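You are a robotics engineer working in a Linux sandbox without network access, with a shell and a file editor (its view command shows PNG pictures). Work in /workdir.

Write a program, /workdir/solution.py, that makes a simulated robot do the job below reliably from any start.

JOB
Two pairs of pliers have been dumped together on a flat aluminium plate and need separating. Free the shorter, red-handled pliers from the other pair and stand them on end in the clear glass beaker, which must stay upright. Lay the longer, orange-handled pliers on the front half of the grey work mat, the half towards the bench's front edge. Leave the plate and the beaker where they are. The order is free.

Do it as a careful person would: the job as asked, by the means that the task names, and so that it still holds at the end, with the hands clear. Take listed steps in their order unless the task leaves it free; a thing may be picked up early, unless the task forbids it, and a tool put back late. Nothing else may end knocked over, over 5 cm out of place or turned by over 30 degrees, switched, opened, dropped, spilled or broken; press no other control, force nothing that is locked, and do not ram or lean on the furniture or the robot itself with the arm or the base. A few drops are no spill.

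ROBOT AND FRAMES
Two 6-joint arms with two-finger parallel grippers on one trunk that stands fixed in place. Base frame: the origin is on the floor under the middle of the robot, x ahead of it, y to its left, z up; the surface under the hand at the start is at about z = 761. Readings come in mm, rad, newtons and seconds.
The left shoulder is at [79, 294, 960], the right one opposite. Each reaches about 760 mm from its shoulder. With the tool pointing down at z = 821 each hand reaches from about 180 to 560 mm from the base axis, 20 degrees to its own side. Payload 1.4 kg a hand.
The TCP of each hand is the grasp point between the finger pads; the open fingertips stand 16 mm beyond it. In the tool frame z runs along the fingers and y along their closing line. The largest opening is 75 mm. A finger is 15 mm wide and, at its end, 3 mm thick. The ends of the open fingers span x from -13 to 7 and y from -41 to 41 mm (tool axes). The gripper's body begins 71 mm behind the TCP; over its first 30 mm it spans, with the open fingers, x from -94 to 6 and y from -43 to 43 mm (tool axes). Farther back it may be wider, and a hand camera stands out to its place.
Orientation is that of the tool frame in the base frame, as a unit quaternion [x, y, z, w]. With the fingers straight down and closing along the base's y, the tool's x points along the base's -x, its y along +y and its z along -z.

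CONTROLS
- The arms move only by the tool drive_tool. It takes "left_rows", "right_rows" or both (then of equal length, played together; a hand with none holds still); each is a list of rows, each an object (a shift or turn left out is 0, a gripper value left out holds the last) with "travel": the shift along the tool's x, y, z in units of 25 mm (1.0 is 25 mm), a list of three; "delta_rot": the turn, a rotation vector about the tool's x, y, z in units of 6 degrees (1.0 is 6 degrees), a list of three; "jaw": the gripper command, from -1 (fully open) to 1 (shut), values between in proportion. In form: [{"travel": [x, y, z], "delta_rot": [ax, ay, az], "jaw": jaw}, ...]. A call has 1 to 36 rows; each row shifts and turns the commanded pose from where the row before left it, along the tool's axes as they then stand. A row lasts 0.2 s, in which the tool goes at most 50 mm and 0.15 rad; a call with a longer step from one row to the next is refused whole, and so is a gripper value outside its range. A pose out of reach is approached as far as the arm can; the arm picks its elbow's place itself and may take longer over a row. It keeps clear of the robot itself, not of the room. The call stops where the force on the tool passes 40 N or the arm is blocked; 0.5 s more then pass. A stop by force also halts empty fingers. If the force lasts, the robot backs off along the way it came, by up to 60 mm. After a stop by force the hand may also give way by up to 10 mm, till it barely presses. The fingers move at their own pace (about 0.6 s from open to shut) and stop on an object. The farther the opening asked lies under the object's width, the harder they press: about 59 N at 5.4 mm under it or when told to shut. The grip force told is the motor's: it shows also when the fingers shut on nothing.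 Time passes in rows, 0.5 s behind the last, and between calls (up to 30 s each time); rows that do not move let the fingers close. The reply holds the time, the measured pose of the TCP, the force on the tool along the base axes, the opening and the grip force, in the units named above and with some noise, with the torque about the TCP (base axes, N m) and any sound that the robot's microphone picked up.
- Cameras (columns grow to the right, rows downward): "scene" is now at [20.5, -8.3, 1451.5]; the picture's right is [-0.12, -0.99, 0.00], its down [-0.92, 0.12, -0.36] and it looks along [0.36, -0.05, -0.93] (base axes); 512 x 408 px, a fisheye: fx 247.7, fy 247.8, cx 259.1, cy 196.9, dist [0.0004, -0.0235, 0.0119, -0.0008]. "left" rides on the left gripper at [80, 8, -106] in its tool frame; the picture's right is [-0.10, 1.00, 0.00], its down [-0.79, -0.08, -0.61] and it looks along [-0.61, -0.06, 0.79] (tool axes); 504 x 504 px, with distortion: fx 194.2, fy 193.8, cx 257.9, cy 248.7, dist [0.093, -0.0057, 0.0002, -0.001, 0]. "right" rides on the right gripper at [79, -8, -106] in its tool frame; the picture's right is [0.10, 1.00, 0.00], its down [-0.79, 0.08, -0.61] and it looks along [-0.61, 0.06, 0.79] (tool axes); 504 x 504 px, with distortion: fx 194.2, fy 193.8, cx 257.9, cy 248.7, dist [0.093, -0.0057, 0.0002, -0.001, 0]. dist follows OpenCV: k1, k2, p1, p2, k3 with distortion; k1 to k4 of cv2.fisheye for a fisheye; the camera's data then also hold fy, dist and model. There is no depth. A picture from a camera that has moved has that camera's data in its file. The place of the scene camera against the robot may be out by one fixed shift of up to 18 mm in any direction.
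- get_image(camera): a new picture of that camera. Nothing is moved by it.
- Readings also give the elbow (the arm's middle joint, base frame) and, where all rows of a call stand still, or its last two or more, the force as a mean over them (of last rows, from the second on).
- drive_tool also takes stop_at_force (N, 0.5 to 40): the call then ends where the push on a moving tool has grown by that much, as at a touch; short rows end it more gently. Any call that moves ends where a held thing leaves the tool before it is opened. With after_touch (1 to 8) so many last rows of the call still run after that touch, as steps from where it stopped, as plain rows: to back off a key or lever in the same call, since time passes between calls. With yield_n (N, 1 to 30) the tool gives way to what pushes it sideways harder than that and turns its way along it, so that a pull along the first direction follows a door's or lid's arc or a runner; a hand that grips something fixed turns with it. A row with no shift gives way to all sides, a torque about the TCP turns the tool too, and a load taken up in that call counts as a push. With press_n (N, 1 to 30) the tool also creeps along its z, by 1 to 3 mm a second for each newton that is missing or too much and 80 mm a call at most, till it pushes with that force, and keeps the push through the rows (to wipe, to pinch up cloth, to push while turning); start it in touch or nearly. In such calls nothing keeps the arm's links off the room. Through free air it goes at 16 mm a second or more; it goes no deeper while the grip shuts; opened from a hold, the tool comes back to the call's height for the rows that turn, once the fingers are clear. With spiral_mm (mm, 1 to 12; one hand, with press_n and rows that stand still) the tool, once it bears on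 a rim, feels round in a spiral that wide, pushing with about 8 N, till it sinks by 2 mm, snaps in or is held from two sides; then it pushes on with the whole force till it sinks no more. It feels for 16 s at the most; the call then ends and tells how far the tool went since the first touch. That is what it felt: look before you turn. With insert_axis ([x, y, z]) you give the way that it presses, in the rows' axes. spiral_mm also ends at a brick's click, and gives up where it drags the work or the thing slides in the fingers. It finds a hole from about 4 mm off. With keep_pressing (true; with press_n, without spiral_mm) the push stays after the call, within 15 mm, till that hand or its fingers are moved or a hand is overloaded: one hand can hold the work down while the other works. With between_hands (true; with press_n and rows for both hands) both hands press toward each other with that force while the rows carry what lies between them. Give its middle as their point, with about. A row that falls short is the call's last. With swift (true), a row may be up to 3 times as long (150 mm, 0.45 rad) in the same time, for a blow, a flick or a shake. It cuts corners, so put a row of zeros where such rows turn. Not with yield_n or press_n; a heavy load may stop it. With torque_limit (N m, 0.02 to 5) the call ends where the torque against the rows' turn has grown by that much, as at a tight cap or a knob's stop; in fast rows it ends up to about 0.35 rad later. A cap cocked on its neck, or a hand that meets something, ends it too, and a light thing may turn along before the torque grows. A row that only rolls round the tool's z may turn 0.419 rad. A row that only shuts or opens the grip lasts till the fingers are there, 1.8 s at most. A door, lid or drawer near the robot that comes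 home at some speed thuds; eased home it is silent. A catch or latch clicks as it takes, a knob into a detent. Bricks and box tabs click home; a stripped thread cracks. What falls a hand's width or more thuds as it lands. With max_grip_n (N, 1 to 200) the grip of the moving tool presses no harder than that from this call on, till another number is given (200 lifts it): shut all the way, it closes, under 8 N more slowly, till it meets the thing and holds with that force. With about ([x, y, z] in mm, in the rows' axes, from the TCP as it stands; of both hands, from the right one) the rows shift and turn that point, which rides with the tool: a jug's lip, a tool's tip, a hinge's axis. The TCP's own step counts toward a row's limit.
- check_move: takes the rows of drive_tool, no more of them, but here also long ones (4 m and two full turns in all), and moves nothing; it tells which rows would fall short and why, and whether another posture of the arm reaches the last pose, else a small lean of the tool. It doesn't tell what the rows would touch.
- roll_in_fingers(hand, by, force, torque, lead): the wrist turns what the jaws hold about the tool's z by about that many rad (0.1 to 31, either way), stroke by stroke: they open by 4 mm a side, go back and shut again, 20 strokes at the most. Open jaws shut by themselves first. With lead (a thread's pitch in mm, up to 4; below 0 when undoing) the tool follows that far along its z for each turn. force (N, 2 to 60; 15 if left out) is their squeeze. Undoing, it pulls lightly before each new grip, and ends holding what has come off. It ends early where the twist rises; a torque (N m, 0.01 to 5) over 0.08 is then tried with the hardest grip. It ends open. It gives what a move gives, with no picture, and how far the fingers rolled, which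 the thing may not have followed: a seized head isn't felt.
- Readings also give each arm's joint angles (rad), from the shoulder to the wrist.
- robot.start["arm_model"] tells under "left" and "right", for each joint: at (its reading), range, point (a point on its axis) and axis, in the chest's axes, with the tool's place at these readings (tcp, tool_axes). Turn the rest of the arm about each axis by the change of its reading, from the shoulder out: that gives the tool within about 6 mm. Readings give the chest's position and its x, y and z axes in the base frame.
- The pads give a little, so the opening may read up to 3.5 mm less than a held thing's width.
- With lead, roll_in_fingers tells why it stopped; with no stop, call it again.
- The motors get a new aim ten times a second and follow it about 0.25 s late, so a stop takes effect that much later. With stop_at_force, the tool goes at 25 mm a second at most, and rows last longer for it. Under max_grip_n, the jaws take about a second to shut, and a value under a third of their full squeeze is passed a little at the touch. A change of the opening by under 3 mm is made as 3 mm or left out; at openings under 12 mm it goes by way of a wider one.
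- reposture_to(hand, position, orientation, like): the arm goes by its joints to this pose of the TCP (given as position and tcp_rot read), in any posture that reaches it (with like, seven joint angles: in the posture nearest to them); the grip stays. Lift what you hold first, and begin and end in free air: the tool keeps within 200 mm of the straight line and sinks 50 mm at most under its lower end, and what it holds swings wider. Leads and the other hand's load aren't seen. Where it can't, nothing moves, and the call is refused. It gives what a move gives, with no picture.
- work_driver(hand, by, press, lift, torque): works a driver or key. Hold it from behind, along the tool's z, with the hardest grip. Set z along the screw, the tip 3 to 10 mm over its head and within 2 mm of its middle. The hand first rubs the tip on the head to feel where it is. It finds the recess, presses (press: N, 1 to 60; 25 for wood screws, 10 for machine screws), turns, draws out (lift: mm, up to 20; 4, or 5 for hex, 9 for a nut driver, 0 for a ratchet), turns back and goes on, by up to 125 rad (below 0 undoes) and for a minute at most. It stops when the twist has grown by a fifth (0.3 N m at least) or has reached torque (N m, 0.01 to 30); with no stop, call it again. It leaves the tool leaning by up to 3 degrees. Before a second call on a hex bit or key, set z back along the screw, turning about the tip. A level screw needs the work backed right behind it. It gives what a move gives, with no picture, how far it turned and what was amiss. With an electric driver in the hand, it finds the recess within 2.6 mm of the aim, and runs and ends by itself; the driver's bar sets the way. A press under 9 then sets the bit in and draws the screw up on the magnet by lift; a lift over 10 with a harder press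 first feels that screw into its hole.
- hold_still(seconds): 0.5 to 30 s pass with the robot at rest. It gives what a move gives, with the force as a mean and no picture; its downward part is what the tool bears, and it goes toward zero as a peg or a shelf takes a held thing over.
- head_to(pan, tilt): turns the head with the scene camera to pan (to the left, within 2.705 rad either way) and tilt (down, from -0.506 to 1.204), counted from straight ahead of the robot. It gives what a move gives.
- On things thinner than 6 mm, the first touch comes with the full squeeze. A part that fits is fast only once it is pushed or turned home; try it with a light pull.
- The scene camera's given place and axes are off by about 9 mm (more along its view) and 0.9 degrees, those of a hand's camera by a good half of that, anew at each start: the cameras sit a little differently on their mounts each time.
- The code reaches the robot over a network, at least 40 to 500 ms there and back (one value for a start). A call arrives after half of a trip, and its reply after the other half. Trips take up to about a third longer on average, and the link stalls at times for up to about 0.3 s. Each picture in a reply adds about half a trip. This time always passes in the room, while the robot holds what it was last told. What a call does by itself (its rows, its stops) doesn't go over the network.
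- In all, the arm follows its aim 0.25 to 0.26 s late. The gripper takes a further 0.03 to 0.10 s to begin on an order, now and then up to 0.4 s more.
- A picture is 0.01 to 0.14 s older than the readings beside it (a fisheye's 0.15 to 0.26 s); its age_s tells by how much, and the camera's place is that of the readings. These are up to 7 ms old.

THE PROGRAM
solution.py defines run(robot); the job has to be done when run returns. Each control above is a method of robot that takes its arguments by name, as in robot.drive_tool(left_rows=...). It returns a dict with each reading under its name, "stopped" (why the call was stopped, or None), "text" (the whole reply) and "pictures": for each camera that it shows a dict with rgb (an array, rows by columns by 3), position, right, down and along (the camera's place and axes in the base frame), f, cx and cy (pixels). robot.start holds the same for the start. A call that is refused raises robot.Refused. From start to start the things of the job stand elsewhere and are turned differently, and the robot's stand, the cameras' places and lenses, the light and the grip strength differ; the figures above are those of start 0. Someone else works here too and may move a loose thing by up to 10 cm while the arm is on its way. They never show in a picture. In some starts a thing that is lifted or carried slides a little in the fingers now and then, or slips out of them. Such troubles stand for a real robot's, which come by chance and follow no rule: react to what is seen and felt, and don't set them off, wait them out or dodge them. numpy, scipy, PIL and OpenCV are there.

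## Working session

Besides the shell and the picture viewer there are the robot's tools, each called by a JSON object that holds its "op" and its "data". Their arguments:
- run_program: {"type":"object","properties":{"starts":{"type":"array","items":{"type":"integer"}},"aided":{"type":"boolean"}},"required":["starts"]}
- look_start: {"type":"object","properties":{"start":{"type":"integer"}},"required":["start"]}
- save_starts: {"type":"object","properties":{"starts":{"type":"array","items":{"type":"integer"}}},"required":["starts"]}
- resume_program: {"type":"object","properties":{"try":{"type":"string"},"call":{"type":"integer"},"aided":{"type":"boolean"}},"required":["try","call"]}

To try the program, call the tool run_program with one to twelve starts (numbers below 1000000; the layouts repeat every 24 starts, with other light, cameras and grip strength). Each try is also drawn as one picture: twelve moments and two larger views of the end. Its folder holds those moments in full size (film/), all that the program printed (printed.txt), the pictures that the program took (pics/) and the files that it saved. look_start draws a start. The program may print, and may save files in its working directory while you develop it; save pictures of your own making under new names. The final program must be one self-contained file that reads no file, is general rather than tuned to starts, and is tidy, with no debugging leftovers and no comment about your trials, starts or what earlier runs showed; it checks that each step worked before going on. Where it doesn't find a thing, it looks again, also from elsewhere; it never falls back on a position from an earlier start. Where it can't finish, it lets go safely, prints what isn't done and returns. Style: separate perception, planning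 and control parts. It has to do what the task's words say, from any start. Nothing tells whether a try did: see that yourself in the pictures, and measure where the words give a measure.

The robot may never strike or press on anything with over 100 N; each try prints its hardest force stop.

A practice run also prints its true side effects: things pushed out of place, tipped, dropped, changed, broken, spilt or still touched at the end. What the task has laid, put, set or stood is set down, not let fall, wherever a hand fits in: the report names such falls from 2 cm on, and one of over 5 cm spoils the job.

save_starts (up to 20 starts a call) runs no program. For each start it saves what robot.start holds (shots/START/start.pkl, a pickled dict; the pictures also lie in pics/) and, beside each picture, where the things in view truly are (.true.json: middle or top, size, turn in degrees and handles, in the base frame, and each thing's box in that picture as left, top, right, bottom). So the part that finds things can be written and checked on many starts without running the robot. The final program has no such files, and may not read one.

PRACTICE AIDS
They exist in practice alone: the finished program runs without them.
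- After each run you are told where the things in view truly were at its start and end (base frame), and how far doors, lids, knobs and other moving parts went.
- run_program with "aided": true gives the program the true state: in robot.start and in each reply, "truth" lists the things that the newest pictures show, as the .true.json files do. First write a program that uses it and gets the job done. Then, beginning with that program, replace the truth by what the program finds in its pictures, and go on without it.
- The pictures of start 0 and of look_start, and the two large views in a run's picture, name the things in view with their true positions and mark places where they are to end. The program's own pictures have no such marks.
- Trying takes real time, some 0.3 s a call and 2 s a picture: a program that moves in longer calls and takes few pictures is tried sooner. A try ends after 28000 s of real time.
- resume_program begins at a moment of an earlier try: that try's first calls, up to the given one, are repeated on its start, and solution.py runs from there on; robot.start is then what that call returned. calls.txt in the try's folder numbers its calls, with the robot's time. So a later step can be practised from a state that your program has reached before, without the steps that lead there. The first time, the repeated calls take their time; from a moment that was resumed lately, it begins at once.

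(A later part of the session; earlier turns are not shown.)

{"op": "run_program", "data": {"starts": [146,155,156,160,161,165,132,136]}}

```text
start 146: the program ran to its end; ended at 211 s after 123 calls; force stops 0; side effects: none; picture: runs/077_start146/film.png
truly, at the start (base frame, mm): pliers middle [320.0, 135.0, 789.0], turned -91.0 degrees; beaker top [383.0, -226.0, 765.0], turned 64.0 degrees; water pump pliers middle [320.0, 129.0, 777.0], turned -90.0 degrees; grey work mat top [530.0, 265.0, 762.0], turned -90.0 degrees; big fan flashlight middle [523.0, 278.0, 882.0], turned 73.0 degrees; lab beaker middle [382.0, -228.0, 808.0], turned 64.0 degrees; nail brush middle [460.0, -85.0, 778.0], turned -85.0 degrees; aluminium cooling plate middle [320.0, 130.0, 765.0], turned -90.0 degrees; solder spool middle [491.0, -196.0, 782.0], turned -60.0 degrees; cotton swab middle [495.0, 5.0, 764.0], turned -10.0 degrees; cotton swab middle [542.0, -94.0, 763.0], turned 4.0 degrees; cotton swab middle [546.0, -72.0, 763.0], turned -3.0 degrees; big fan flashlight tail cap middle [524.0, 278.0, 772.0], turned 73.0 degrees; led board middle [550.0, 15.0, 764.0], turned -90.0 degrees; fine tweezers arm middle [584.0, -4.0, 765.0], turned to -0.0 degrees (shut 0.0, open 2.0); led board middle [590.0, -170.0, 762.0], turned -10.0 degrees
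truly, at the end (base frame, mm): pliers middle [381.0, -212.0, 850.0], turned -80.0 degrees; beaker top [383.0, -226.0, 765.0], turned 64.0 degrees; water pump pliers middle [471.0, 185.0, 770.0], turned 92.0 degrees; grey work mat top [530.0, 265.0, 762.0], turned -90.0 degrees; big fan flashlight middle [523.0, 278.0, 882.0], turned 73.0 degrees; lab beaker middle [382.0, -228.0, 808.0], turned 64.0 degrees; alcohol bottle cap middle [475.0, -635.0, 894.0], turned -80.0 degrees; soldering iron cord middle [493.0, -400.0, 767.0]; battery pack middle [520.0, 525.0, 816.0], turned 60.0 degrees; alcohol bottle middle [475.0, -635.0, 830.0], turned -80.0 degrees; battery cell middle [482.0, 606.0, 799.0], turned -90.0 degrees; aluminium cooling plate middle [322.0, 130.0, 765.0], turned -90.0 degrees; big fan flashlight tail cap middle [524.0, 278.0, 772.0], turned 73.0 degrees; cell rack middle [465.0, 640.0, 776.0], turned -90.0 degrees; solder spool middle [491.0, -196.0, 782.0], turned -60.0 degrees; soldering iron middle [594.0, -280.0, 807.0], turned 0.0 degrees
truly, parts that move: fine tweezers arm turns from 0 (shut) to 2 (open) degrees: -0 at the start, -0 to -0 on the way, -0 at the end; solder station heat dial turns from -120 (shut) to 120 (open) degrees: -120 at the start, -120 to -120 on the way, -120 at the end; big fan flashlight button slides from 0 (shut) to 1 (open) mm: -0 at the start, -0 to -0 on the way, -0 at the end; big fan flashlight cooling fan turns from 0 (shut) to 360 (open) degrees: -0 at the start, -0 to -0 on the way, -0 at the end; solder station power switch turns from -12 (shut) to 12 (open) degrees: -12 at the start, -12 to -12 on the way, -12 at the end
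108 Setback: the orange pliers are not where they were.
T 210

start 155: the program ran to its end; ended at 282 s after 208 calls; force stops 0; side effects: none; picture: runs/077_start155/film.png
truly, at the start (base frame, mm): pliers middle [420.0, 135.0, 789.0], turned -91.0 degrees; beaker top [446.0, -98.0, 765.0], turned -114.0 degrees; water pump pliers middle [420.0, 129.0, 777.0], turned -90.0 degrees; grey work mat top [630.0, 265.0, 762.0], turned -90.0 degrees; aluminium cooling plate middle [420.0, 130.0, 765.0], turned -90.0 degrees; lab beaker middle [447.0, -96.0, 808.0], turned -114.0 degrees; big fan flashlight middle [623.0, 278.0, 882.0], turned 73.0 degrees; big fan flashlight tail cap middle [624.0, 278.0, 772.0], turned 73.0 degrees; cotton swab middle [595.0, 5.0, 764.0], turned -10.0 degrees; nail brush middle [560.0, -85.0, 778.0], turned -85.0 degrees; led board middle [650.0, 15.0, 764.0], turned -90.0 degrees; solder spool middle [591.0, -196.0, 782.0], turned -60.0 degrees; fine tweezers arm middle [684.0, -4.0, 765.0], turned to -0.0 degrees (shut 0.0, open 2.0); cotton swab middle [646.0, -72.0, 763.0], turned -3.0 degrees
truly, at the end (base frame, mm): pliers middle [454.0, -86.0, 849.0], turned -106.0 degrees; beaker top [447.0, -98.0, 765.0], turned -114.0 degrees; water pump pliers middle [579.0, 349.0, 770.0], turned -96.0 degrees; grey work mat top [630.0, 265.0, 762.0], turned -90.0 degrees; big fan flashlight middle [623.0, 278.0, 882.0], turned 73.0 degrees; alcohol bottle cap middle [575.0, -635.0, 894.0], turned -80.0 degrees; aluminium cooling plate middle [421.0, 130.0, 765.0], turned -90.0 degrees; soldering iron cord middle [593.0, -400.0, 767.0]; lab beaker middle [447.0, -97.0, 808.0], turned -114.0 degrees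; battery pack middle [620.0, 525.0, 816.0], turned 60.0 degrees; battery cell middle [582.0, 606.0, 799.0], turned -90.0 degrees; alcohol bottle middle [575.0, -635.0, 830.0], turned -80.0 degrees
truly, parts that move: fine tweezers arm turns from 0 (shut) to 2 (open) degrees: -0 at the start, -0 to -0 on the way, -0 at the end; big fan flashlight button slides from 0 (shut) to 1 (open) mm: -0 at the start, -0 to -0 on the way, -0 at the end; big fan flashlight cooling fan turns from 0 (shut) to 360 (open) degrees: -0 at the start, -0 to -0 on the way, -0 at the end; black tweezers arm turns from 0 (shut) to 4 (open) degrees: -0 at the start, -0 to -0 on the way, -0 at the end
92 Setback: the orange pliers are not where they were.
184 Setback: the orange pliers have slipped out of the fingers.
220 Setback: the orange pliers have slipped out of the fingers.
T 282

start 156: the program ran to its end; ended at 214 s after 142 calls; force stops 0; side effects: none; picture: runs/077_start156/film.png
truly, at the start (base frame, mm): pliers middle [420.0, 85.0, 789.0], turned -91.0 degrees; water pump pliers middle [420.0, 79.0, 777.0], turned -90.0 degrees; grey work mat top [630.0, 215.0, 762.0], turned -90.0 degrees; lab beaker middle [327.0, -240.0, 808.0], turned 119.0 degrees; aluminium cooling plate middle [420.0, 80.0, 765.0], turned -90.0 degrees; big fan flashlight button middle [590.0, 238.0, 910.0], slid to -0.0 (shut 0.0, open 1.0); big fan flashlight middle [623.0, 228.0, 882.0], turned 73.0 degrees; nail brush middle [560.0, -135.0, 778.0], turned -85.0 degrees; big fan flashlight tail cap middle [624.0, 228.0, 772.0], turned 73.0 degrees; solder spool middle [591.0, -246.0, 782.0], turned -60.0 degrees; cotton swab middle [595.0, -45.0, 764.0], turned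 -10.0 degrees; cotton swab middle [642.0, -144.0, 763.0], turned 4.0 degrees; cotton swab middle [646.0, -122.0, 763.0], turned -3.0 degrees; led board middle [650.0, -35.0, 764.0], turned -90.0 degrees; battery pack middle [620.0, 475.0, 816.0], turned 60.0 degrees; fine tweezers arm middle [684.0, -54.0, 765.0], turned to -0.0 degrees (shut 0.0, open 2.0)
truly, at the end (base frame, mm): pliers middle [339.0, -234.0, 851.0], turned -123.0 degrees; water pump pliers middle [572.0, 312.0, 770.0], turned -91.0 degrees; grey work mat top [630.0, 215.0, 762.0], turned -90.0 degrees; lab beaker middle [327.0, -240.0, 808.0], turned 119.0 degrees; big fan flashlight middle [623.0, 228.0, 882.0], turned 73.0 degrees; battery cell middle [582.0, 556.0, 799.0], turned -90.0 degrees; battery pack middle [620.0, 475.0, 816.0], turned 60.0 degrees; soldering iron cord middle [593.0, -450.0, 767.0]; cell rack middle [565.0, 590.0, 776.0], turned -90.0 degrees; alcohol bottle cap middle [575.0, -685.0, 894.0], turned -80.0 degrees; solder spool middle [591.0, -246.0, 782.0], turned -60.0 degrees
truly, parts that move: big fan flashlight button slides from 0 (shut) to 1 (open) mm: -0 at the start, -0 to -0 on the way, -0 at the end; fine tweezers arm turns from 0 (shut) to 2 (open) degrees: -0 at the start, -0 to -0 on the way, -0 at the end; big fan flashlight cooling fan turns from 0 (shut) to 360 (open) degrees: -0 at the start, -0 to -0 on the way, -0 at the end
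130 Setback: the orange pliers have slipped out of the fingers.
T 214

start 160: the program ran to its end; ended at 340 s after 243 calls; force stops 0; side effects: none; picture: runs/077_start160/film.png
truly, at the start (base frame, mm): pliers middle [420.0, 35.0, 789.0], turned -91.0 degrees; beaker top [444.0, -166.0, 765.0], turned -94.0 degrees; water pump pliers middle [420.0, 29.0, 777.0], turned -90.0 degrees; grey work mat top [630.0, 165.0, 762.0], turned -90.0 degrees; lab beaker middle [444.0, -164.0, 808.0], turned -94.0 degrees; aluminium cooling plate middle [420.0, 30.0, 765.0], turned -90.0 degrees; nail brush middle [560.0, -185.0, 778.0], turned -85.0 degrees; big fan flashlight button middle [590.0, 188.0, 910.0], slid to -0.0 (shut 0.0, open 1.0); solder spool middle [591.0, -296.0, 782.0], turned -60.0 degrees; cotton swab middle [595.0, -95.0, 764.0], turned -10.0 degrees; big fan flashlight middle [623.0, 178.0, 882.0], turned 73.0 degrees; cotton swab middle [642.0, -194.0, 763.0], turned 4.0 degrees; cotton swab middle [646.0, -172.0, 763.0], turned -3.0 degrees; led board middle [650.0, -85.0, 764.0], turned -90.0 degrees; big fan flashlight tail cap middle [624.0, 178.0, 772.0], turned 73.0 degrees; fine tweezers arm middle [684.0, -104.0, 765.0], turned to -0.0 degrees (shut 0.0, open 2.0)
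truly, at the end (base frame, mm): pliers middle [451.0, -153.0, 849.0], turned -96.0 degrees; beaker top [444.0, -166.0, 765.0], turned -94.0 degrees; water pump pliers middle [571.0, 212.0, 770.0], turned -93.0 degrees; grey work mat top [630.0, 165.0, 762.0], turned -90.0 degrees; lab beaker middle [444.0, -164.0, 808.0], turned -94.0 degrees; battery cell middle [582.0, 506.0, 799.0], turned -90.0 degrees; cell rack middle [565.0, 540.0, 776.0], turned -90.0 degrees; battery pack middle [620.0, 425.0, 816.0], turned 60.0 degrees; battery cell middle [582.0, 574.0, 799.0], turned -20.0 degrees; solder spool middle [591.0, -296.0, 782.0], turned -60.0 degrees; soldering iron cord middle [593.0, -500.0, 767.0]; big fan flashlight middle [623.0, 178.0, 882.0], turned 73.0 degrees
truly, parts that move: big fan flashlight button slides from 0 (shut) to 1 (open) mm: -0 at the start, -0 to -0 on the way, -0 at the end; fine tweezers arm turns from 0 (shut) to 2 (open) degrees: -0 at the start, -0 to -0 on the way, -0 at the end; big fan flashlight cooling fan turns from 0 (shut) to 360 (open) degrees: -0 at the start, -0 to -0 on the way, -0 at the end; charger lid turns from 0 (shut) to 105 (open) degrees: -0 at the start, -0 to -0 on the way, -0 at the end; black tweezers arm turns from 0 (shut) to 4 (open) degrees: -0 at the start, -0 to -0 on the way, -0 at the end
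35 Setback: the fingers do not get round the red pliers.
80 Setback: the fingers do not get round the red pliers.
123 Setback: the fingers do not get round the red pliers.
165 Setback: the fingers do not get round the red pliers.
T 340

start 161: the program ran to its end; ended at 466 s after 279 calls; force stops 0; side effects: none; picture: runs/077_start161/film.png
truly, at the start (base frame, mm): pliers middle [370.0, 135.0, 789.0], turned -91.0 degrees; beaker top [349.0, -267.0, 765.0], turned -26.0 degrees; water pump pliers middle [370.0, 129.0, 777.0], turned -90.0 degrees; grey work mat top [580.0, 265.0, 762.0], turned -90.0 degrees; lab beaker middle [347.0, -266.0, 808.0], turned -26.0 degrees; aluminium cooling plate middle [370.0, 130.0, 765.0], turned -90.0 degrees; nail brush middle [510.0, -85.0, 778.0], turned -85.0 degrees; solder spool middle [541.0, -196.0, 782.0], turned -60.0 degrees; cotton swab middle [545.0, 5.0, 764.0], turned -10.0 degrees; big fan flashlight middle [573.0, 278.0, 882.0], turned 73.0 degrees; cotton swab middle [592.0, -94.0, 763.0], turned 4.0 degrees; cotton swab middle [596.0, -72.0, 763.0], turned -3.0 degrees; led board middle [600.0, 15.0, 764.0], turned -90.0 degrees; soldering iron middle [644.0, -280.0, 807.0], turned 0.0 degrees; led board middle [640.0, -170.0, 762.0], turned -10.0 degrees; fine tweezers arm middle [634.0, -4.0, 765.0], turned to -0.0 degrees (shut 0.0, open 2.0)
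truly, at the end (base frame, mm): pliers middle [340.0, -257.0, 849.0], turned -42.0 degrees; beaker top [349.0, -267.0, 765.0], turned -26.0 degrees; water pump pliers middle [524.0, 158.0, 770.0], turned 92.0 degrees; grey work mat top [580.0, 265.0, 762.0], turned -90.0 degrees; lab beaker middle [347.0, -266.0, 808.0], turned -26.0 degrees; big fan flashlight middle [573.0, 278.0, 882.0], turned 73.0 degrees; alcohol bottle cap middle [525.0, -635.0, 894.0], turned -80.0 degrees; soldering iron cord middle [543.0, -400.0, 767.0]; battery pack middle [570.0, 525.0, 816.0], turned 60.0 degrees; battery cell middle [532.0, 606.0, 799.0], turned -90.0 degrees; aluminium cooling plate middle [363.0, 135.0, 765.0], turned -93.0 degrees; alcohol bottle middle [525.0, -635.0, 830.0], turned -80.0 degrees; cell rack middle [515.0, 640.0, 776.0], turned -90.0 degrees; solder spool middle [541.0, -196.0, 782.0], turned -60.0 degrees; big fan flashlight tail cap middle [574.0, 278.0, 772.0], turned 73.0 degrees; battery cell middle [532.0, 674.0, 799.0], turned -20.0 degrees
truly, parts that move: fine tweezers arm turns from 0 (shut) to 2 (open) degrees: -0 at the start, -0 to -0 on the way, -0 at the end; solder station heat dial turns from -120 (shut) to 120 (open) degrees: -120 at the start, -120 to -120 on the way, -120 at the end; big fan flashlight button slides from 0 (shut) to 1 (open) mm: -0 at the start, -0 to -0 on the way, -0 at the end; big fan flashlight cooling fan turns from 0 (shut) to 360 (open) degrees: -0 at the start, -0 to -0 on the way, -0 at the end
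45 Setback: the left arm was stopped: stopped in row 22 (left hand): the held thing left the tool; the commanded pose is now the measured one.
47 Setback: the red pliers have slipped out of the fingers.
96 Setback: the fingers do not get round the red pliers.
236 Setback: the right arm was stopped: stopped in row 10 (right hand): the held thing left the tool; the commanded pose is now the measured one.
238 Setback: the red pliers have slipped out of the fingers.
278 Setback: the right arm was stopped: stopped in row 3 (right hand): the held thing left the tool; the commanded pose is now the measured one.
280 Setback: the red pliers have slipped out of the fingers.
T 466

start 165: the program ran to its end; ended at 227 s after 171 calls; force stops 0; side effects: none; picture: runs/077_start165/film.png
truly, at the start (base frame, mm): pliers middle [370.0, 85.0, 789.0], turned -91.0 degrees; beaker top [407.0, -186.0, 765.0], turned 86.0 degrees; water pump pliers middle [370.0, 79.0, 777.0], turned -90.0 degrees; grey work mat top [580.0, 215.0, 762.0], turned -90.0 degrees; lab beaker middle [407.0, -188.0, 808.0], turned 86.0 degrees; aluminium cooling plate middle [370.0, 80.0, 765.0], turned -90.0 degrees; big fan flashlight button middle [540.0, 238.0, 910.0], slid to -0.0 (shut 0.0, open 1.0); nail brush middle [510.0, -135.0, 778.0], turned -85.0 degrees; big fan flashlight middle [573.0, 228.0, 882.0], turned 73.0 degrees; cotton swab middle [545.0, -45.0, 764.0], turned -10.0 degrees; solder spool middle [541.0, -246.0, 782.0], turned -60.0 degrees; big fan flashlight tail cap middle [574.0, 228.0, 772.0], turned 73.0 degrees; cotton swab middle [592.0, -144.0, 763.0], turned 4.0 degrees; cotton swab middle [596.0, -122.0, 763.0], turned -3.0 degrees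; led board middle [600.0, -35.0, 764.0], turned -90.0 degrees; fine tweezers arm middle [634.0, -54.0, 765.0], turned to -0.0 degrees (shut 0.0, open 2.0)
truly, at the end (base frame, mm): pliers middle [413.0, -171.0, 850.0], turned -72.0 degrees; beaker top [407.0, -186.0, 765.0], turned 86.0 degrees; water pump pliers middle [520.0, 170.0, 770.0], turned 93.0 degrees; grey work mat top [580.0, 215.0, 762.0], turned -90.0 degrees; lab beaker middle [407.0, -188.0, 808.0], turned 86.0 degrees; big fan flashlight middle [573.0, 228.0, 882.0], turned 73.0 degrees; battery pack middle [570.0, 475.0, 816.0], turned 60.0 degrees; battery cell middle [532.0, 556.0, 799.0], turned -90.0 degrees; soldering iron cord middle [543.0, -450.0, 767.0]; cell rack middle [515.0, 590.0, 776.0], turned -90.0 degrees; solder spool middle [541.0, -246.0, 782.0], turned -60.0 degrees; battery cell middle [532.0, 624.0, 799.0], turned -20.0 degrees; aluminium cooling plate middle [371.0, 80.0, 765.0], turned -90.0 degrees; soldering iron middle [644.0, -330.0, 807.0], turned 0.0 degrees; alcohol bottle middle [525.0, -685.0, 830.0], turned -80.0 degrees; big fan flashlight tail cap middle [574.0, 228.0, 772.0], turned 73.0 degrees
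truly, parts that move: big fan flashlight button slides from 0 (shut) to 1 (open) mm: -0 at the start, -0 to -0 on the way, -0 at the end; fine tweezers arm turns from 0 (shut) to 2 (open) degrees: -0 at the start, -0 to -0 on the way, -0 at the end; big fan flashlight cooling fan turns from 0 (shut) to 360 (open) degrees: -0 at the start, -0 to -0 on the way, -0 at the end
97 Setback: the orange pliers are not where they were.
T 227

start 132: the program ran to its end; ended at 174 s after 110 calls; force stops 0; side effects: none; picture: runs/077_start132/film.png
truly, at the start (base frame, mm): pliers middle [420.0, 85.0, 789.0], turned -91.0 degrees; beaker top [326.0, -238.0, 765.0], turned 119.0 degrees; water pump pliers middle [420.0, 79.0, 777.0], turned -90.0 degrees; grey work mat top [630.0, 215.0, 762.0], turned -90.0 degrees; lab beaker middle [327.0, -240.0, 808.0], turned 119.0 degrees; aluminium cooling plate middle [420.0, 80.0, 765.0], turned -90.0 degrees; big fan flashlight button middle [590.0, 238.0, 910.0], slid to -0.0 (shut 0.0, open 1.0); nail brush middle [560.0, -135.0, 778.0], turned -85.0 degrees; big fan flashlight middle [623.0, 228.0, 882.0], turned 73.0 degrees; solder spool middle [591.0, -246.0, 782.0], turned -60.0 degrees; cotton swab middle [595.0, -45.0, 764.0], turned -10.0 degrees; big fan flashlight tail cap middle [624.0, 228.0, 772.0], turned 73.0 degrees; cotton swab middle [642.0, -144.0, 763.0], turned 4.0 degrees; cotton swab middle [646.0, -122.0, 763.0], turned -3.0 degrees; led board middle [650.0, -35.0, 764.0], turned -90.0 degrees; fine tweezers arm middle [684.0, -54.0, 765.0], turned to -0.0 degrees (shut 0.0, open 2.0)
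truly, at the end (base frame, mm): pliers middle [341.0, -236.0, 851.0], turned -178.0 degrees; water pump pliers middle [572.0, 312.0, 770.0], turned -92.0 degrees; grey work mat top [630.0, 215.0, 762.0], turned -90.0 degrees; lab beaker middle [327.0, -240.0, 808.0], turned 119.0 degrees; big fan flashlight middle [623.0, 228.0, 882.0], turned 73.0 degrees; battery cell middle [582.0, 556.0, 799.0], turned -90.0 degrees; battery pack middle [620.0, 475.0, 816.0], turned 60.0 degrees; soldering iron cord middle [593.0, -450.0, 767.0]; cell rack middle [565.0, 590.0, 776.0], turned -90.0 degrees; alcohol bottle cap middle [575.0, -685.0, 894.0], turned -80.0 degrees; solder spool middle [591.0, -246.0, 782.0], turned -60.0 degrees
truly, parts that move: big fan flashlight button slides from 0 (shut) to 1 (open) mm: -0 at the start, -0 to -0 on the way, -0 at the end; fine tweezers arm turns from 0 (shut) to 2 (open) degrees: -0 at the start, -0 to -0 on the way, -0 at the end; big fan flashlight cooling fan turns from 0 (shut) to 360 (open) degrees: -0 at the start, -0 to -0 on the way, -0 at the end; black tweezers arm turns from 0 (shut) to 4 (open) degrees: -0 at the start, -0 to -0 on the way, -0 at the end
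T 173

start 136: the program ran to its end; ended at 181 s after 113 calls; force stops 0; side effects: none; picture: runs/077_start136/film.png
truly, at the start (base frame, mm): pliers middle [420.0, 35.0, 789.0], turned -91.0 degrees; beaker top [444.0, -166.0, 765.0], turned -94.0 degrees; water pump pliers middle [420.0, 29.0, 777.0], turned -90.0 degrees; grey work mat top [630.0, 165.0, 762.0], turned -90.0 degrees; aluminium cooling plate middle [420.0, 30.0, 765.0], turned -90.0 degrees; lab beaker middle [444.0, -164.0, 808.0], turned -94.0 degrees; big fan flashlight middle [623.0, 178.0, 882.0], turned 73.0 degrees; nail brush middle [560.0, -185.0, 778.0], turned -85.0 degrees; big fan flashlight tail cap middle [624.0, 178.0, 772.0], turned 73.0 degrees; cotton swab middle [595.0, -95.0, 764.0], turned -10.0 degrees; solder spool middle [591.0, -296.0, 782.0], turned -60.0 degrees; cotton swab middle [642.0, -194.0, 763.0], turned 4.0 degrees; cotton swab middle [646.0, -172.0, 763.0], turned -3.0 degrees; led board middle [650.0, -85.0, 764.0], turned -90.0 degrees
truly, at the end (base frame, mm): pliers middle [450.0, -151.0, 850.0], turned -75.0 degrees; beaker top [444.0, -166.0, 765.0], turned -95.0 degrees; water pump pliers middle [566.0, 212.0, 770.0], turned -91.0 degrees; grey work mat top [630.0, 165.0, 762.0], turned -90.0 degrees; lab beaker middle [444.0, -164.0, 808.0], turned -95.0 degrees; battery cell middle [582.0, 506.0, 799.0], turned -90.0 degrees; cell rack middle [565.0, 540.0, 776.0], turned -90.0 degrees; battery pack middle [620.0, 425.0, 816.0], turned 60.0 degrees; battery cell middle [582.0, 574.0, 799.0], turned -20.0 degrees; solder spool middle [591.0, -296.0, 782.0], turned -60.0 degrees; soldering iron cord middle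 [593.0, -500.0, 767.0]; big fan flashlight middle [623.0, 178.0, 882.0], turned 73.0 degrees
truly, parts that move: fine tweezers arm turns from 0 (shut) to 2 (open) degrees: -0 at the start, -0 to -0 on the way, -0 at the end; big fan flashlight button slides from 0 (shut) to 1 (open) mm: -0 at the start, -0 to -0 on the way, -0 at the end; big fan flashlight cooling fan turns from 0 (shut) to 360 (open) degrees: -0 at the start, -0 to -0 on the way, -0 at the end; black tweezers arm turns from 0 (shut) to 4 (open) degrees: -0 at the start, -0 to -0 on the way, -0 at the end
T 180
```

```bash
cd /workdir; cat dev/key.sh; cat dev/dbg.py | head -150; head -80 runs/077_start160/trace.txt | cut -c1-220
```

```text
#!/bin/bash
for d in /workdir/runs/$1*; do echo "== $(basename $d)"; grep -E "PICK|STAND|LAY|touch|shut|>>>>|!!|FAILED|SCENE${2:+|$2}" $d/trace.txt | sed -E 's/ +/ /g; s/fingers [0-9].*//' | cut -c1-190; done


# ---- development trace (not part of the final file) ----
import pickle as _pk, traceback as _tb
np.set_printoptions(precision=1, suppress=True, linewidth=220)
_LOG=[]; _T=[0.0]; _LAST=[None]
def _ypr(T): return Rotation.from_matrix(T[:3,:3]).as_euler('ZYX',degrees=True)
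_F=open('trace.txt','w'); _print=print
def _say(*a): _print('%5.1f'%_T[0],*a,file=_F,flush=True)
def print(*a): _say('>>>>',*a); _print('%.0f'%_T[0],*a)
def _pl(m): return m and dict(cue=m.shape.cue,pose=m.pose,splay=m.splay,hits=m.hits,visible=m.visible)
def _rec(kind,view,**k): _LOG.append(dict(kind=kind,pic=view._pic,n=view._n,pose=view.pose.copy(),**k))
_vi=View.__init__; _N=[0]
def _vinit(s,p): _vi(s,p); s._pic=p; _N[0]+=1; s._n=_N[0]
View.__init__=_vinit
def _wrap(name,fn):
    o=globals()[name]
    def w(*a,**k):
        r=o(*a,**k); fn(r,*a,**k); return r
    globals()[name]=w
def _wrapm(cls,name,after=None,before=None):
    o=getattr(cls,name)
    def w(*a,**k):
        b=before(*a,**k) if before else None
        r=o(*a,**k)
        if after: after(r,b,*a,**k)
        return r
    setattr(cls,name,w)
_wrap('best_of',lambda r,*a:_LAST.__setitem__(0,r))
def _q(m): l=m or _LAST[0]; return ('' if m else 'FAILED ')+'%d/%d'%(l.hits,l.visible)
def _held(m,view,tool,load):
    l=m or _LAST[0]; d=inverse(load.pose)@inverse(tool)@l.pose; _rec('held',view,m=_pl(l),tool=tool,load=_pl(load))
    _say('  #%d held'%view._n,_q(m),'change',d[:3,3],_ypr(d),'grip at',(inverse(l.pose)@tool)[:3,3],'splay %.1f'%(l.splay/DEG))
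_wrap('find_held',_held)
_wrap('shows_behind',lambda r,v,*a:_say('  #%d behind'%v._n,r,_q(_LAST[0])))
def _rim(m,view,rim,reach,*a):
    if not m: return _say('  #%d rim FAILED'%view._n)
    l=m; _rec('rim',view,m=_pl(l),rim=rim,reach=reach); _say('  #%d rim'%view._n,_q(m),l.pose[:3,3]-rim[:3,3],_ypr(inverse(rim)@l.pose))
_wrap('find_rim',_rim)
_wrap('find_plate',lambda m,v,p,*a:(_rec('plate',v,m=_pl(m or _LAST[0]),plate=p),m or _say('  #%d plate'%v._n,_q(m))))
_wrap('find_ground',lambda m,v,sc,pv,*a:(_rec('ground',v,pts=carry((m or _LAST[0]).pose,(m or _LAST[0]).shape.points)),_say('  #%d ground'%v._n,_q(m))))
def _near(m,v,pair,reach,*a):
    l=m or _LAST[0]; _rec('near',v,m=_pl(l),pair=_pl(pair),reach=reach); _say('  #%d near'%v._n,_q(m),l.pose[:3,3],_ypr(l.pose),'splay %.1f'%(l.splay/DEG))
_wrap('find_near',_near)
_wrap('find_propped',lambda m,v,*a:_say('  #%d propped'%v._n,_q(m),_LAST[0].pose[:3,3],_ypr(_LAST[0].pose)))
_wrap('standing_hits',lambda m,v,rim:m>20 and _say('  standing',m))
def _scene(sc,view,*a,**k):
    _rec('scene',view,scene=sc and dict(mat=sc.mat,plate=sc.plate,rim=sc.rim,stands=sc.red_stands,lying=[_pl(v) for v in sc.lying.values()]))
    if sc is None: return _say('scene None')
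    _say('#%d SCENE plate'%view._n,None if sc.plate is None else sc.plate[:2,3],'rim',None if sc.rim is None else sc.rim[:2,3],'stands',sc.red_stands,{k.cue:np.r_[v.pose[:3,3],_ypr(v.pose)[0],v.splay/DEG,v.hits].round().astype(int).tolist() for k,v in sc.lying.items()})
_wrap('read_scene',_scene)
_wrapm(Hand,'look',lambda v,b,h:_rec('look',v,tool=h.pose,reading=h.reading,aim=h.aim,opening=h.opening,side=h.side,shifts=list(h.finger_shifts),load=_pl(h.load)))
_wrapm(Hand,'tie',lambda r,b,h,v,*a:r and (_rec('tie',v,offset=h.offset,twist=h.twist),_say('  #%d tie'%v._n,'d',h.pose[:3,3]-b[:3,3],'offset',h.offset,'twist',np.degrees(turn_between(np.eye(4),h.twist)))),lambda h,*a:h.pose)
_wrapm(Hand,'move',lambda r,b,h,g,*a,**k:_say('  move to',g[:3,3],'left',h.pose[:3,3]-g[:3,3],'%.1fdeg'%np.degrees(gap(h.pose,g)[1]),'lag',h.reading[:3,3]-h.aim[:3,3]))
_wrapm(Hand,'sweep',lambda r,b,h,*a,**k:_say('  sweep',h.side,h.opening,h.reading[:3,3],'lag',h.reading[:3,3]-h.aim[:3,3],'%.1fdeg'%np.degrees(gap(h.aim,h.reading)[1])))
_wrapm(Hand,'touch_down',lambda r,b,h,*a:_say('  touch',r,'F',h.support,*(('lowest z',h.lowest.round(1),'ypr',_ypr(h.pose@h.load.pose)) if h.load else ('tips z',carry(h.pose,FINGER_END)[:,2].min().round(1))),'lag',h.reading[:3,3]-h.aim[:3,3]))
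_wrapm(Hand,'shut',lambda r,b,h,*a:_say('  shut' if h.load is None else '  squeeze',h.opening,'fingers',len(h.finger_shifts),h.finger_shifts and np.median(h.finger_shifts,0)))
_wrapm(Planner,'best_grip',lambda r,b,p,hs,pl,*a:_say('PICK',pl.shape.cue,[getattr(x,'__name__',x) for x in a],r and ('%.2f'%r.rating,r.hand.side,round(carry(r.pose,FINGER_END)[:,0].mean()),int(np.sign(r.pose[0,0])),round(np.degrees(np.arcsin(r.pose[2,0]))),float(round(r.pose[1,3],1)),round(r.opening))))
_wrapm(Job,'stand',before=lambda j,h,*a:(lambda r:_say('STAND %.2f'%r[0],round(yaw_of(r[1])/DEG),'dip %.0f'%(upright_dip(h.load)/DEG)))(j.planner.stand(h,h.load)))
def _lay(j,h,spots,*a):
    r,s=j.planner.lay(h,h.load,spots); _say('LAY %.2f'%r,s is not None and (carry(s,(41,0,0)),_ypr(s).round()))
_wrapm(Job,'lay',before=_lay)
class _Spy:
    def __init__(s,r): s._r=r
    def __getattr__(s,n):
        a=getattr(s._r,n)
        if n in('start','Refused'): return a
        def f(**k):
            r=a(**k); _T[0]=r.get('time',_T[0]); t=r.get('text','')
            if r.get('stopped') or 'short' in t or 'sound' in t.lower() or 'heard' in t.lower(): _say('  !!',n,r.get('stopped'),'|',[l[:200] for l in t.split('\n') if 'short' in l or 'sound' in l.lower() or 'heard' in l.lower()][:3])
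            if 'truth' in r and n=='get_image': _LOG.append(dict(kind='truth',n=_N[0]+1,truth=r['truth']))
            return r
        return f
_run=run
if 'FEW' in globals(): Job.ATTEMPTS=FEW
def run(robot):
    if 'left' not in robot.start.get('pictures',{}):
        robot.start.update({k:v for k,v in robot.hold_still(seconds=.5).items() if k!='pictures'})
        robot.start['pictures']={s:robot.get_image(camera=s)['pictures'][s] for s in('left','right')}
    try: _run(_Spy(robot))
    except Exception: print(_tb.format_exc())
    finally: _print('T %.0f'%_T[0]); _pk.dump(dict(start=robot.start,log=_LOG),open('trace.pkl','wb'))
  3.4   sweep left 75.0 [ 254.7  409.5 1033.2] lag [-1.5 -1.3 -1.6] 0.4deg
  6.7   sweep right 75.0 [ 254.2 -409.7 1031.2] lag [-2.   1.1 -3.6] 0.8deg
  8.2 #3 SCENE plate [448.   10.7] rim [ 475.2 -183.3] stands False {'orange': [451, 49, 776, -89, 0, 80], 'red': [460, 52, 786, -90, 1, 94]}
  8.2 PICK red ['handles', 'finish'] ('0.77', 'left', 12, 1, 20, -4.7, 75)
 17.5   sweep left 75.0 [455.2  47.8 900.5] lag [0.  4.8 3. ] 0.4deg
 17.5   #4 tie d [ 11.9 -22.3   5.6] offset [ 11.9 -22.3   5.6] twist [ 3.2  0.4 -2.5]
 17.5   #4 near 83/94 [455.4  50.4 787.6] [-90.6  -1.1   9.1] splay 0.2
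 17.5   #4 near FAILED 21/27 [447.3  50.5 776.4] [-88.9  -0.9  -0.7] splay 0.0
 17.5 PICK red ['handles', 'finish'] ('1.01', 'left', 12, 1, 25, -3.8, 75)
 22.0   move to [449.7  43.2 841. ] left [-1.  -0.5 -1.4] 0.4deg lag [-2.7  2.3 -7.3]
 22.0   #5 tie d [-1.1  0.2  0.3] offset [ 10.9 -22.    5.9] twist [ 2.5  0.2 -2. ]
 22.0   #5 near 94/94 [456.7  50.5 788.1] [-91.   -0.9   8.9] splay 0.3
 24.6   move to [451.   43.3 818.6] left [ 0.3 -0.4  0.6] 0.4deg lag [3.7 0.1 6.4]
 24.6   #6 tie d [0.5 0.8 0.9] offset [ 11.4 -21.3   6.8] twist [ 2.6  0.1 -2. ]
 24.6   #6 near 85/94 [456.5  50.4 789.5] [-91.   -1.5   7.6] splay 0.2
 29.7   move to [451.1  43.3 805.2] left [-1.5 -0.8  1.6] 0.7deg lag [-3.7 -4.5 14.6]
 29.7   #7 tie d [0.  1.3 0.6] offset [ 11.4 -20.    7.4] twist [ 2.7  0.8 -2.2]
 29.7   #7 near 92/94 [459.2  51.  784.4] [-93.9  -7.7   8.4] splay 0.5
 34.7   move to [453.4  45.5 796.7] left [-1.3 -0.4 10.4] 2.0deg lag [-12.9  -9.8  23.4]
 34.7 >>>> Setback: the fingers do not get round the red pliers.
 35.9   move to [451.6  43.9 808.3] left [ 0.4  1.4 -1.2] 1.8deg lag [-12.5  -8.4  11.8]
 39.1   move to [453.7  43.  821.2] left [1.6 0.5 1.4] 0.4deg lag [ 1.4  3.9 -2.9]
 40.1   move to [449.6  43.1 840.8] left [-2.5 -1.2 -5.6] 0.7deg lag [-1.1  2.8 -8.5]
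 43.3   move to [469.2  25.1 906.6] left [ 1.5 -0.5  2.5] 0.1deg lag [ 2.1 -0.3  5.9]
 48.3   sweep left 75.0 [ 258.6  411.6 1034.4] lag [ 2.4  0.8 -0.4] 0.4deg
 49.4 #8 SCENE plate [448.   10.7] rim [ 474.8 -183.3] stands False {'orange': [450, 50, 776, -89, 0, 81], 'red': [466, 51, 785, -97, 1, 91]}
 49.4 PICK red ['handles', 'finish'] ('0.50', 'left', 4, 1, 25, -4.2, 75)
 58.0   sweep left 75.0 [429.3  77.2 895.1] lag [-0.6  2.3  3.3] 0.8deg
 58.0   #9 tie d [13.4  5.7 -1.7] offset [ 25.4 -16.5   3.8] twist [ 2.6  0.2 -2.4]
 58.0   #9 near 93/94 [465.   51.7 784.1] [-98.8  -3.7   8.9] splay -0.3
 58.0   #9 near 41/38 [448.2  50.6 775.9] [-89.1  -1.5  -0.6] splay 0.1
 58.0 PICK red ['handles', 'finish'] ('0.31', 'left', -22, 1, 25, 0.0, 61)
 65.7   move to [467.4  78.9 836.3] left [ 0.1  0.7 -0.7] 0.2deg lag [-1.8  0.6 -4.2]
 65.7   #10 tie d [-2.3  0.3  0.7] offset [ 23.1 -16.2   4.5] twist [ 2.7 -0.3 -2.1]
 65.7   #10 near 81/85 [464.6  52.4 786. ] [-98.8  -4.3  14.1] splay 0.0
 69.9   move to [465.8  79.8 814.7] left [-0.  -0.3  0.2] 0.2deg lag [-1.  -1.   1.8]
 69.9   #11 tie d [-1.4 -0.9  2. ] offset [ 21.7 -17.1   6.5] twist [ 3.2 -0.4 -1.6]
 69.9   #11 near 82/84 [464.2  52.9 785.8] [-99.7  -6.2  18.1] splay 0.1
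 74.8   move to [465.2  80.7 798.3] left [ 0.3 -1.4  8.4] 1.7deg lag [  5.5 -13.2  21.4]
 74.8   #12 tie d [0.1 0.7 1.6] offset [ 21.8 -16.5   8. ] twist [ 2.9  0.1 -1.8]
 74.8   #12 near 79/84 [463.1  53.4 787.8] [-99.9  -6.4  22.6] splay 0.2
 79.7   move to [463.3  81.4 795.9] left [-0.3 -0.6 12.4] 2.1deg lag [  6.1 -14.6  25.4]
 79.7 >>>> Setback: the fingers do not get round the red pliers.
 79.7   move to [467.2  79.8 809.1] left [-4.2  0.9 -0.9] 5.2deg lag [  6.1 -14.6  25.4]
 82.0   move to [465.9  78.9 816.8] left [-1.9  4.  -4.4] 1.4deg lag [-0.6  2.4  0.3]
 83.3   move to [467.4  79.8 837.1] left [ 0.1 -0.4  0.7] 0.4deg lag [-0.5  2.   1. ]
 85.1   move to [453.7  60.3 897.2] left [-1.3 -0.1 -6.6] 1.1deg lag [-1.8  1.9 -5.6]
 90.0   sweep left 61.1 [ 260.4  411.8 1033.7] lag [ 4.2  1.  -1.1] 0.2deg
 91.1 #13 SCENE plate [448.1  10. ] rim [ 475.3 -183.9] stands False {'orange': [450, 50, 776, -89, 0, 83], 'red': [468, 51, 785, -96, 1, 93]}
 91.1 PICK red ['handles', 'finish'] ('0.49', 'left', 4, 1, 25, -4.5, 75)
101.0   sweep left 75.0 [418.   71.9 895.7] lag [0.4 3.  2.5] 0.8deg
101.0   #14 tie d [ 0.5 -1.2  1. ] offset [ 25.8 -17.7   4.8] twist [ 2.4  0.1 -2.5]
101.0   #14 near 90/94 [466.2  50.9 783.7] [-98.2  -2.9  16.2] splay -0.1
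101.0   #14 near 47/46 [448.2  49.9 776.3] [-89.1  -1.1  -0.7] splay 0.0
101.0 PICK red ['handles', 'finish'] ('0.11', 'left', -6, 1, 25, 0.0, 59)
101.0 PICK red ['handles', 'put_aside'] ('0.28', 'left', -22, 1, 20, 0.0, 60)
101.0 PICK red ['joint', 'put_aside'] ('0.37', 'left', 82, -1, -7, 3.1, 36)
101.0 PICK red ['head', 'put_aside'] ('0.44', 'left', 96, -1, -7, -1.2, 55)
107.9   move to [466.7  76.8 835.6] left [ 1.3 -0.  -0.4] 0.6deg lag [ 2.  -3.9  3.5]
107.9   #15 tie d [-3.4 -0.4  1.9] offset [ 22.4 -18.1   6.7] twist [ 2.8 -0.1 -2.2]
107.9   #15 near 78/78 [465.7  51.5 785.3] [-99.1  -5.4  17.5] splay 0.0
113.1   move to [466.4  77.8 813. ] left [-0.8  0.1 -1.6] 0.3deg lag [-4.   1.1 -5. ]
113.1   #16 tie d [-0.8  2.2 -0.4] offset [ 21.6 -15.9   6.3] twist [ 3.8 -0.6 -1.7]
113.1   #16 near 82/85 [465.   52.7 785.1] [-99.7  -6.1  19.1] splay 0.1
118.2   move to [465.6  79.2 797.4] left [ 4.3 -2.4 11.9] 2.5deg lag [ 18.3 -11.4  24.9]
118.2   #17 tie d [ 1.3 -0.3  2.2] offset [ 22.9 -16.2   8.5] twist [ 3.2  0.  -2.1]
118.2   #17 near 72/75 [465.5  52.1 785.8] [-99.5  -6.2  18.4] splay 0.1
123.2   move to [466.2  78.6 794.1] left [ 5.2 -1.5 17.2] 3.1deg lag [ 19.2 -15.5  30.2]
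123.2 >>>> Setback: the fingers do not get round the red pliers.
123.2   move to [473.   76.5 812.6] left [-1.6  0.6 -1.3] 0.5deg lag [ 19.2 -15.5  30.2]
123.2   move to [466.5  80.2 812.1] left [ 4.8 -3.1 -0.8] 4.2deg lag [ 19.2 -15.5  30.2]
125.9   move to [466.5  76.2 838.1] left [ 0.3  2.6 -1.6] 1.0deg lag [-2.3  2.6 -7.8]
128.1   move to [443.9  53.9 900.5] left [0.4 0.8 0.5] 0.5deg lag [-1.8  3.4 -7.3]
132.9   sweep left 60.1 [ 258.6  410.5 1032.6] lag [ 2.4 -0.3 -2.2] 0.6deg
134.1 #18 SCENE plate [447.9  10.8] rim [ 475.  -183.1] stands False {'orange': [450, 50, 776, -89, 0, 82], 'red': [465, 52, 786, -94, 2, 94]}
134.1 PICK red ['handles', 'finish'] ('0.34', 'left', 4, 1, 25, -4.0, 75)
144.0   sweep left 75.0 [431.8  73.8 894.4] lag [-3.1  3.2  1.7] 0.7deg
144.0   #19 tie d [-1.   1.6 -0.6] offset [ 24.9 -16.1   4.2] twist [ 2.6  0.3 -2.3]
144.0   #19 near 92/94 [463.9  51.7 783.8] [-95.8  -2.9  17.1] splay -0.1
144.0   #19 near 41/34 [447.6  50.3 776.3] [-89.1  -1.4  -0.1] splay 0.3
```

```bash
cd /workdir && sed -n 80,150p runs/077_start160/trace.txt | cut -c1-200; ls runs/077_start160/pics | head -30; grep -h "shut\|fingers" runs/077_start160/trace.txt | cut -c1-150; echo; grep -h -m3 "  shut" runs/066_start160/trace.txt 2>/dev/null; cat runs/066_start160/printed.txt
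```

```text
144.0   #19 near 41/34 [447.6  50.3 776.3] [-89.1  -1.4  -0.1] splay 0.3
144.0 PICK red ['handles', 'finish'] ('0.10', 'left', -22, 1, 25, 0.0, 59)
144.0 PICK red ['handles', 'put_aside'] ('0.30', 'left', -36, 1, 0, 0.0, 60)
144.0 PICK red ['joint', 'put_aside'] ('0.50', 'left', 82, -1, -7, -2.9, 58)
144.0 PICK red ['head', 'put_aside'] ('0.34', 'left', 96, -1, -7, -2.9, 55)
151.7   move to [464.8  85.6 832.2] left [-0.5 -0.4 -2.3] 0.4deg lag [ 0.  -0.9 -3.6]
151.7   #20 tie d [-2.  -1.5  2.8] offset [ 22.9 -17.6   7.1] twist [ 3.2  0.2 -3.5]
151.7   #20 near 84/88 [463.3  52.5 785.4] [-96.7  -4.2  18.4] splay 0.1
155.8   move to [464.6  86.6 810. ] left [ 0.9  0.1 -0.1] 0.2deg lag [-0.2  0.   1.3]
155.8   #21 tie d [-0.3 -0.3  0.8] offset [ 22.6 -17.9   7.8] twist [ 3.2 -0.  -3.2]
155.8   #21 near 81/87 [463.4  52.3 785.6] [-96.7  -4.4  18.6] splay 0.1
160.7   move to [464.6  86.4 795.1] left [ 1.5 -1.5 12.4] 0.5deg lag [ 7.2 -8.1 25.4]
160.7   #22 tie d [0.1 0.4 1.5] offset [ 22.7 -17.5   9.3] twist [ 3.4  0.2 -3.3]
160.7   #22 near 81/87 [463.5  52.  786.4] [-97.   -4.5  17.6] splay 0.1
165.3   move to [465.1  86.1 791.9] left [ 1.5 -0.6 16.6] 0.8deg lag [ 15.5 -11.1  29.6]
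165.3 >>>> Setback: the fingers do not get round the red pliers.
165.3   move to [468.1  85.3 809.5] left [-1.5  0.3 -1. ] 0.8deg lag [ 15.5 -11.1  29.6]
165.3   move to [466.7  85.5 811.6] left [-0.1  0.1 -3.1] 0.9deg lag [ 15.5 -11.1  29.6]
168.1   move to [464.2  83.8 833.4] left [ 0.4  2.5 -1.2] 0.9deg lag [-3.8  4.5 -8.3]
171.4   move to [456.9  57.5 898.4] left [ 0.1 -0.1  0.9] 0.3deg lag [-1.8 -1.6 -0. ]
176.2   sweep left 61.1 [ 260.3  411.7 1034.7] lag [ 4.1  0.9 -0.1] 0.2deg
177.4 #23 SCENE plate [448.2  10.8] rim [ 474.8 -182.9] stands False {'orange': [449, 50, 776, -88, 1, 83], 'red': [465, 52, 786, -93, 2, 94]}
177.4 PICK red ['handles', 'finish'] ('0.24', 'left', 4, 1, 25, -4.0, 75)
187.2   sweep left 75.0 [433.3  71.8 894. ] lag [-2.6  3.3  0.7] 0.8deg
187.2   #24 tie d [ 0.6 -0.3  0. ] offset [ 25.4 -16.4   4.3] twist [ 2.5  0.3 -2.3]
187.2   #24 near 93/94 [464.3  51.1 783.7] [-95.4  -2.9  17.7] splay -0.1
187.2   #24 near 41/36 [446.9  50.6 776.3] [-88.7  -1.1  -0.5] splay 0.8
187.2 PICK red ['handles', 'finish'] ('0.24', 'left', -6, 1, 20, 0.0, 59)
194.0   move to [461.7  61.1 836.4] left [0.2 0.3 0.2] 0.4deg lag [-0.8 -0.2 -4.1]
194.0   #25 tie d [-1.9  0.1  3.4] offset [ 23.6 -16.3   7.6] twist [ 2.6 -0.1 -2.4]
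194.0   #25 near 71/72 [464.6  51.  784.2] [-95.7  -4.5  17.5] splay 0.2
196.4   move to [462.1  61.3 813.5] left [-0.7  0.3  0.6] 0.4deg lag [ 0.5 -1.8  4.8]
196.4   #26 tie d [-1.3 -1.4  0.1] offset [ 22.3 -17.7   7.7] twist [ 2.7  0.  -2. ]
196.4   #26 near 78/81 [464.2  51.4 785.4] [-96.6  -5.7  16.9] splay 0.1
201.3   move to [462.   61.9 799.6] left [-0.9  0.1 -2.1] 0.3deg lag [-6.6  1.5 -5.2]
201.3   #27 tie d [ 0.3  2.  -0.3] offset [ 22.6 -15.7   7.5] twist [ 2.7 -0.1 -2.1]
201.3   #27 near 74/74 [464.2  51.7 785.7] [-97.1  -6.8  17.7] splay 0.1
202.5   move to [461.9  62.4 795.7] left [-0.2  0.3  1. ] 0.5deg lag [-5.   1.7 -3.2]
204.0   shut 54.2 fingers 3 [ -4.2 -11.9  -0. ]
205.3   squeeze 54.2 fingers 3 [ -4.2 -11.9  -0. ]
209.2   #28 held 68/72 change [ 0.6 -0.  -0.3] [-1.1 -0.5 -0.1] grip at [-9.8 -0.2 13.1] splay 0.0
209.2   #28 behind False 2/24
209.2   #28 ground 157/162
209.2   #28 tie d [ 0.7 -0.9 -1.9] offset [ 23.3 -16.6   5.6] twist [ 2.6 -0.4 -2.2]
209.2 STAND 1.02 -82 dip 19
218.4   sweep left 54.2 [ 439.9  -81.  1039.7] lag [ -1.1   4.  -11.5] 2.9deg
219.7   squeeze 54.6 fingers 3 [ -4.2 -11.9  -0. ]
220.7   move to [ 466.3 -116.4 1031.8] left [-1.4  1.5  3.2] 0.3deg lag [-2.7  5.4 -8.3]
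220.7   #29 held 70/71 change [-0.1 -0.3 -0. ] [0.3 0.6 0.1] grip at [-9.8  0.2 13. ] splay -0.0
220.7   #29 rim 25/25 [-5.8 11.8  4.6] [ 0.  -0.5 -1.4]
220.7   #29 tie d [  7.3 -16.1  -3.3] offset [ 30.6 -32.7   2.3] twist [ 0.2  1.4 -0.3]
224.2   move to [ 465.1 -110.4 1010.5] left [-1.3 -0.5 -0.4] 0.5deg lag [ -4.4   0.8 -23.8]
224.2   #30 held 67/71 change [ 0. -0. -0.] [-0.   0.3  0. ] grip at [-9.9  0.2 13. ] splay 0.0
224.2   #30 rim 30/31 [ 3.6  2.3 -0.4] [-0.  -0.7  0.2]
224.2   #30 tie d [-1.7 -1.8  0.4] offset [ 28.9 -34.5   2.7] twist [ 0.5  1.4 -0.9]
227.2   move to [ 472.9 -170.1 1006.4] left [ 0.4 -0.  -1.1] 0.2deg lag [ -4.5   6.1 -17.4]
229.5   move to [ 472.9 -170.1  968.4] left [ 0.7 -0.2  0.4] 0.3deg lag [ -2.8   4.6 -12.1]
229.5   #31 held 67/71 change [ 0. -0.  0.] [-0.1  0.4 -0. ] grip at [-10.    0.2  12.9] splay -0.0
229.5   #31 rim 48/47 [  6.1 -12.7  -3.3] [0.  0.6 0.5]
229.5   #31 tie d [-7.4 13.7  3. ] offset [ 21.5 -20.8   5.7] twist [ 0.3  0.8 -0.4]
232.1   move to [ 472.9 -170.2  941.5] left [-0.1 -0.5 -0.9] 0.1deg lag [ -6.8   5.6 -18.7]
232.1   #32 held 69/71 change [ 0.1  0.  -0.1] [0.  0.1 0.1] grip at [-10.2   0.2  12.9] splay -0.0
234.6   move to [ 472.9 -170.1  914.7] left [-0.5  0.7 -2.1] 0.3deg lag [ -4.5   4.2 -13.6]
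241.6   touch True F -2.2 lowest z 765.1 ypr [ -65.6   88.7 -163. ] lag [-3.7  1.  -7.2]
241.6   #33 held 61/71 change [ 0.3  0.1 -0.1] [ 0.2 -0.1 -0. ] grip at [-10.5   0.2  13.1] splay 0.0
245.2   move to [ 465.6 -112.7  919.4] left [ 5.5 -3.2  1.7] 1.3deg lag [ 1.8 -3.3 -4.3]
246.9   move to [ 471.1 -115.9  971.1] left [-3.5  2.8 -4.5] 0.8deg lag [-1.7 -0.5 -8.8]
254.4   sweep left 74.7 [ 258.5  409.5 1034. ] lag [ 2.3 -1.3 -0.8] 0.7deg
255.5   standing 71
255.5 #34 SCENE plate [448.   10.9] rim [ 475.5 -182.8] stands True {'orange': [449, 51, 775, -89, 1, 94]}
255.5 PICK orange ['handles', 'finish'] ('0.58', 'left', 30, -1, 0, 0.0, 75)
000_left.json
000_left.png
000_right.json
000_right.png
000_scene.json
000_scene.png
005_scene.json
005_scene.png
008_left.json
008_left.png
012_left.json
012_left.png
016_left.json
016_left.png
023_left.json
023_left.png
041_scene.json
041_scene.png
044_left.json
044_left.png
052_left.json
052_left.png
058_left.json
058_left.png
065_left.json
065_left.png
080_scene.json
080_scene.png
084_left.json
084_left.png
 34.7 >>>> Setback: the fingers do not get round the red pliers.
 79.7 >>>> Setback: the fingers do not get round the red pliers.
123.2 >>>> Setback: the fingers do not get round the red pliers.
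165.3 >>>> Setback: the fingers do not get round the red pliers.
204.0   shut 54.2 fingers 3 [ -4.2 -11.9  -0. ]
205.3   squeeze 54.2 fingers 3 [ -4.2 -11.9  -0. ]
219.7   squeeze 54.6 fingers 3 [ -4.2 -11.9  -0. ]
298.9   shut 57.4 fingers 4 [ -4.2 -11.9  -0.1]
300.2   squeeze 57.4 fingers 4 [ -4.2 -11.9  -0.1]

Setback: the fingers did not shut on the red pliers alone.
Setback: the red pliers have slipped out of the fingers.
```

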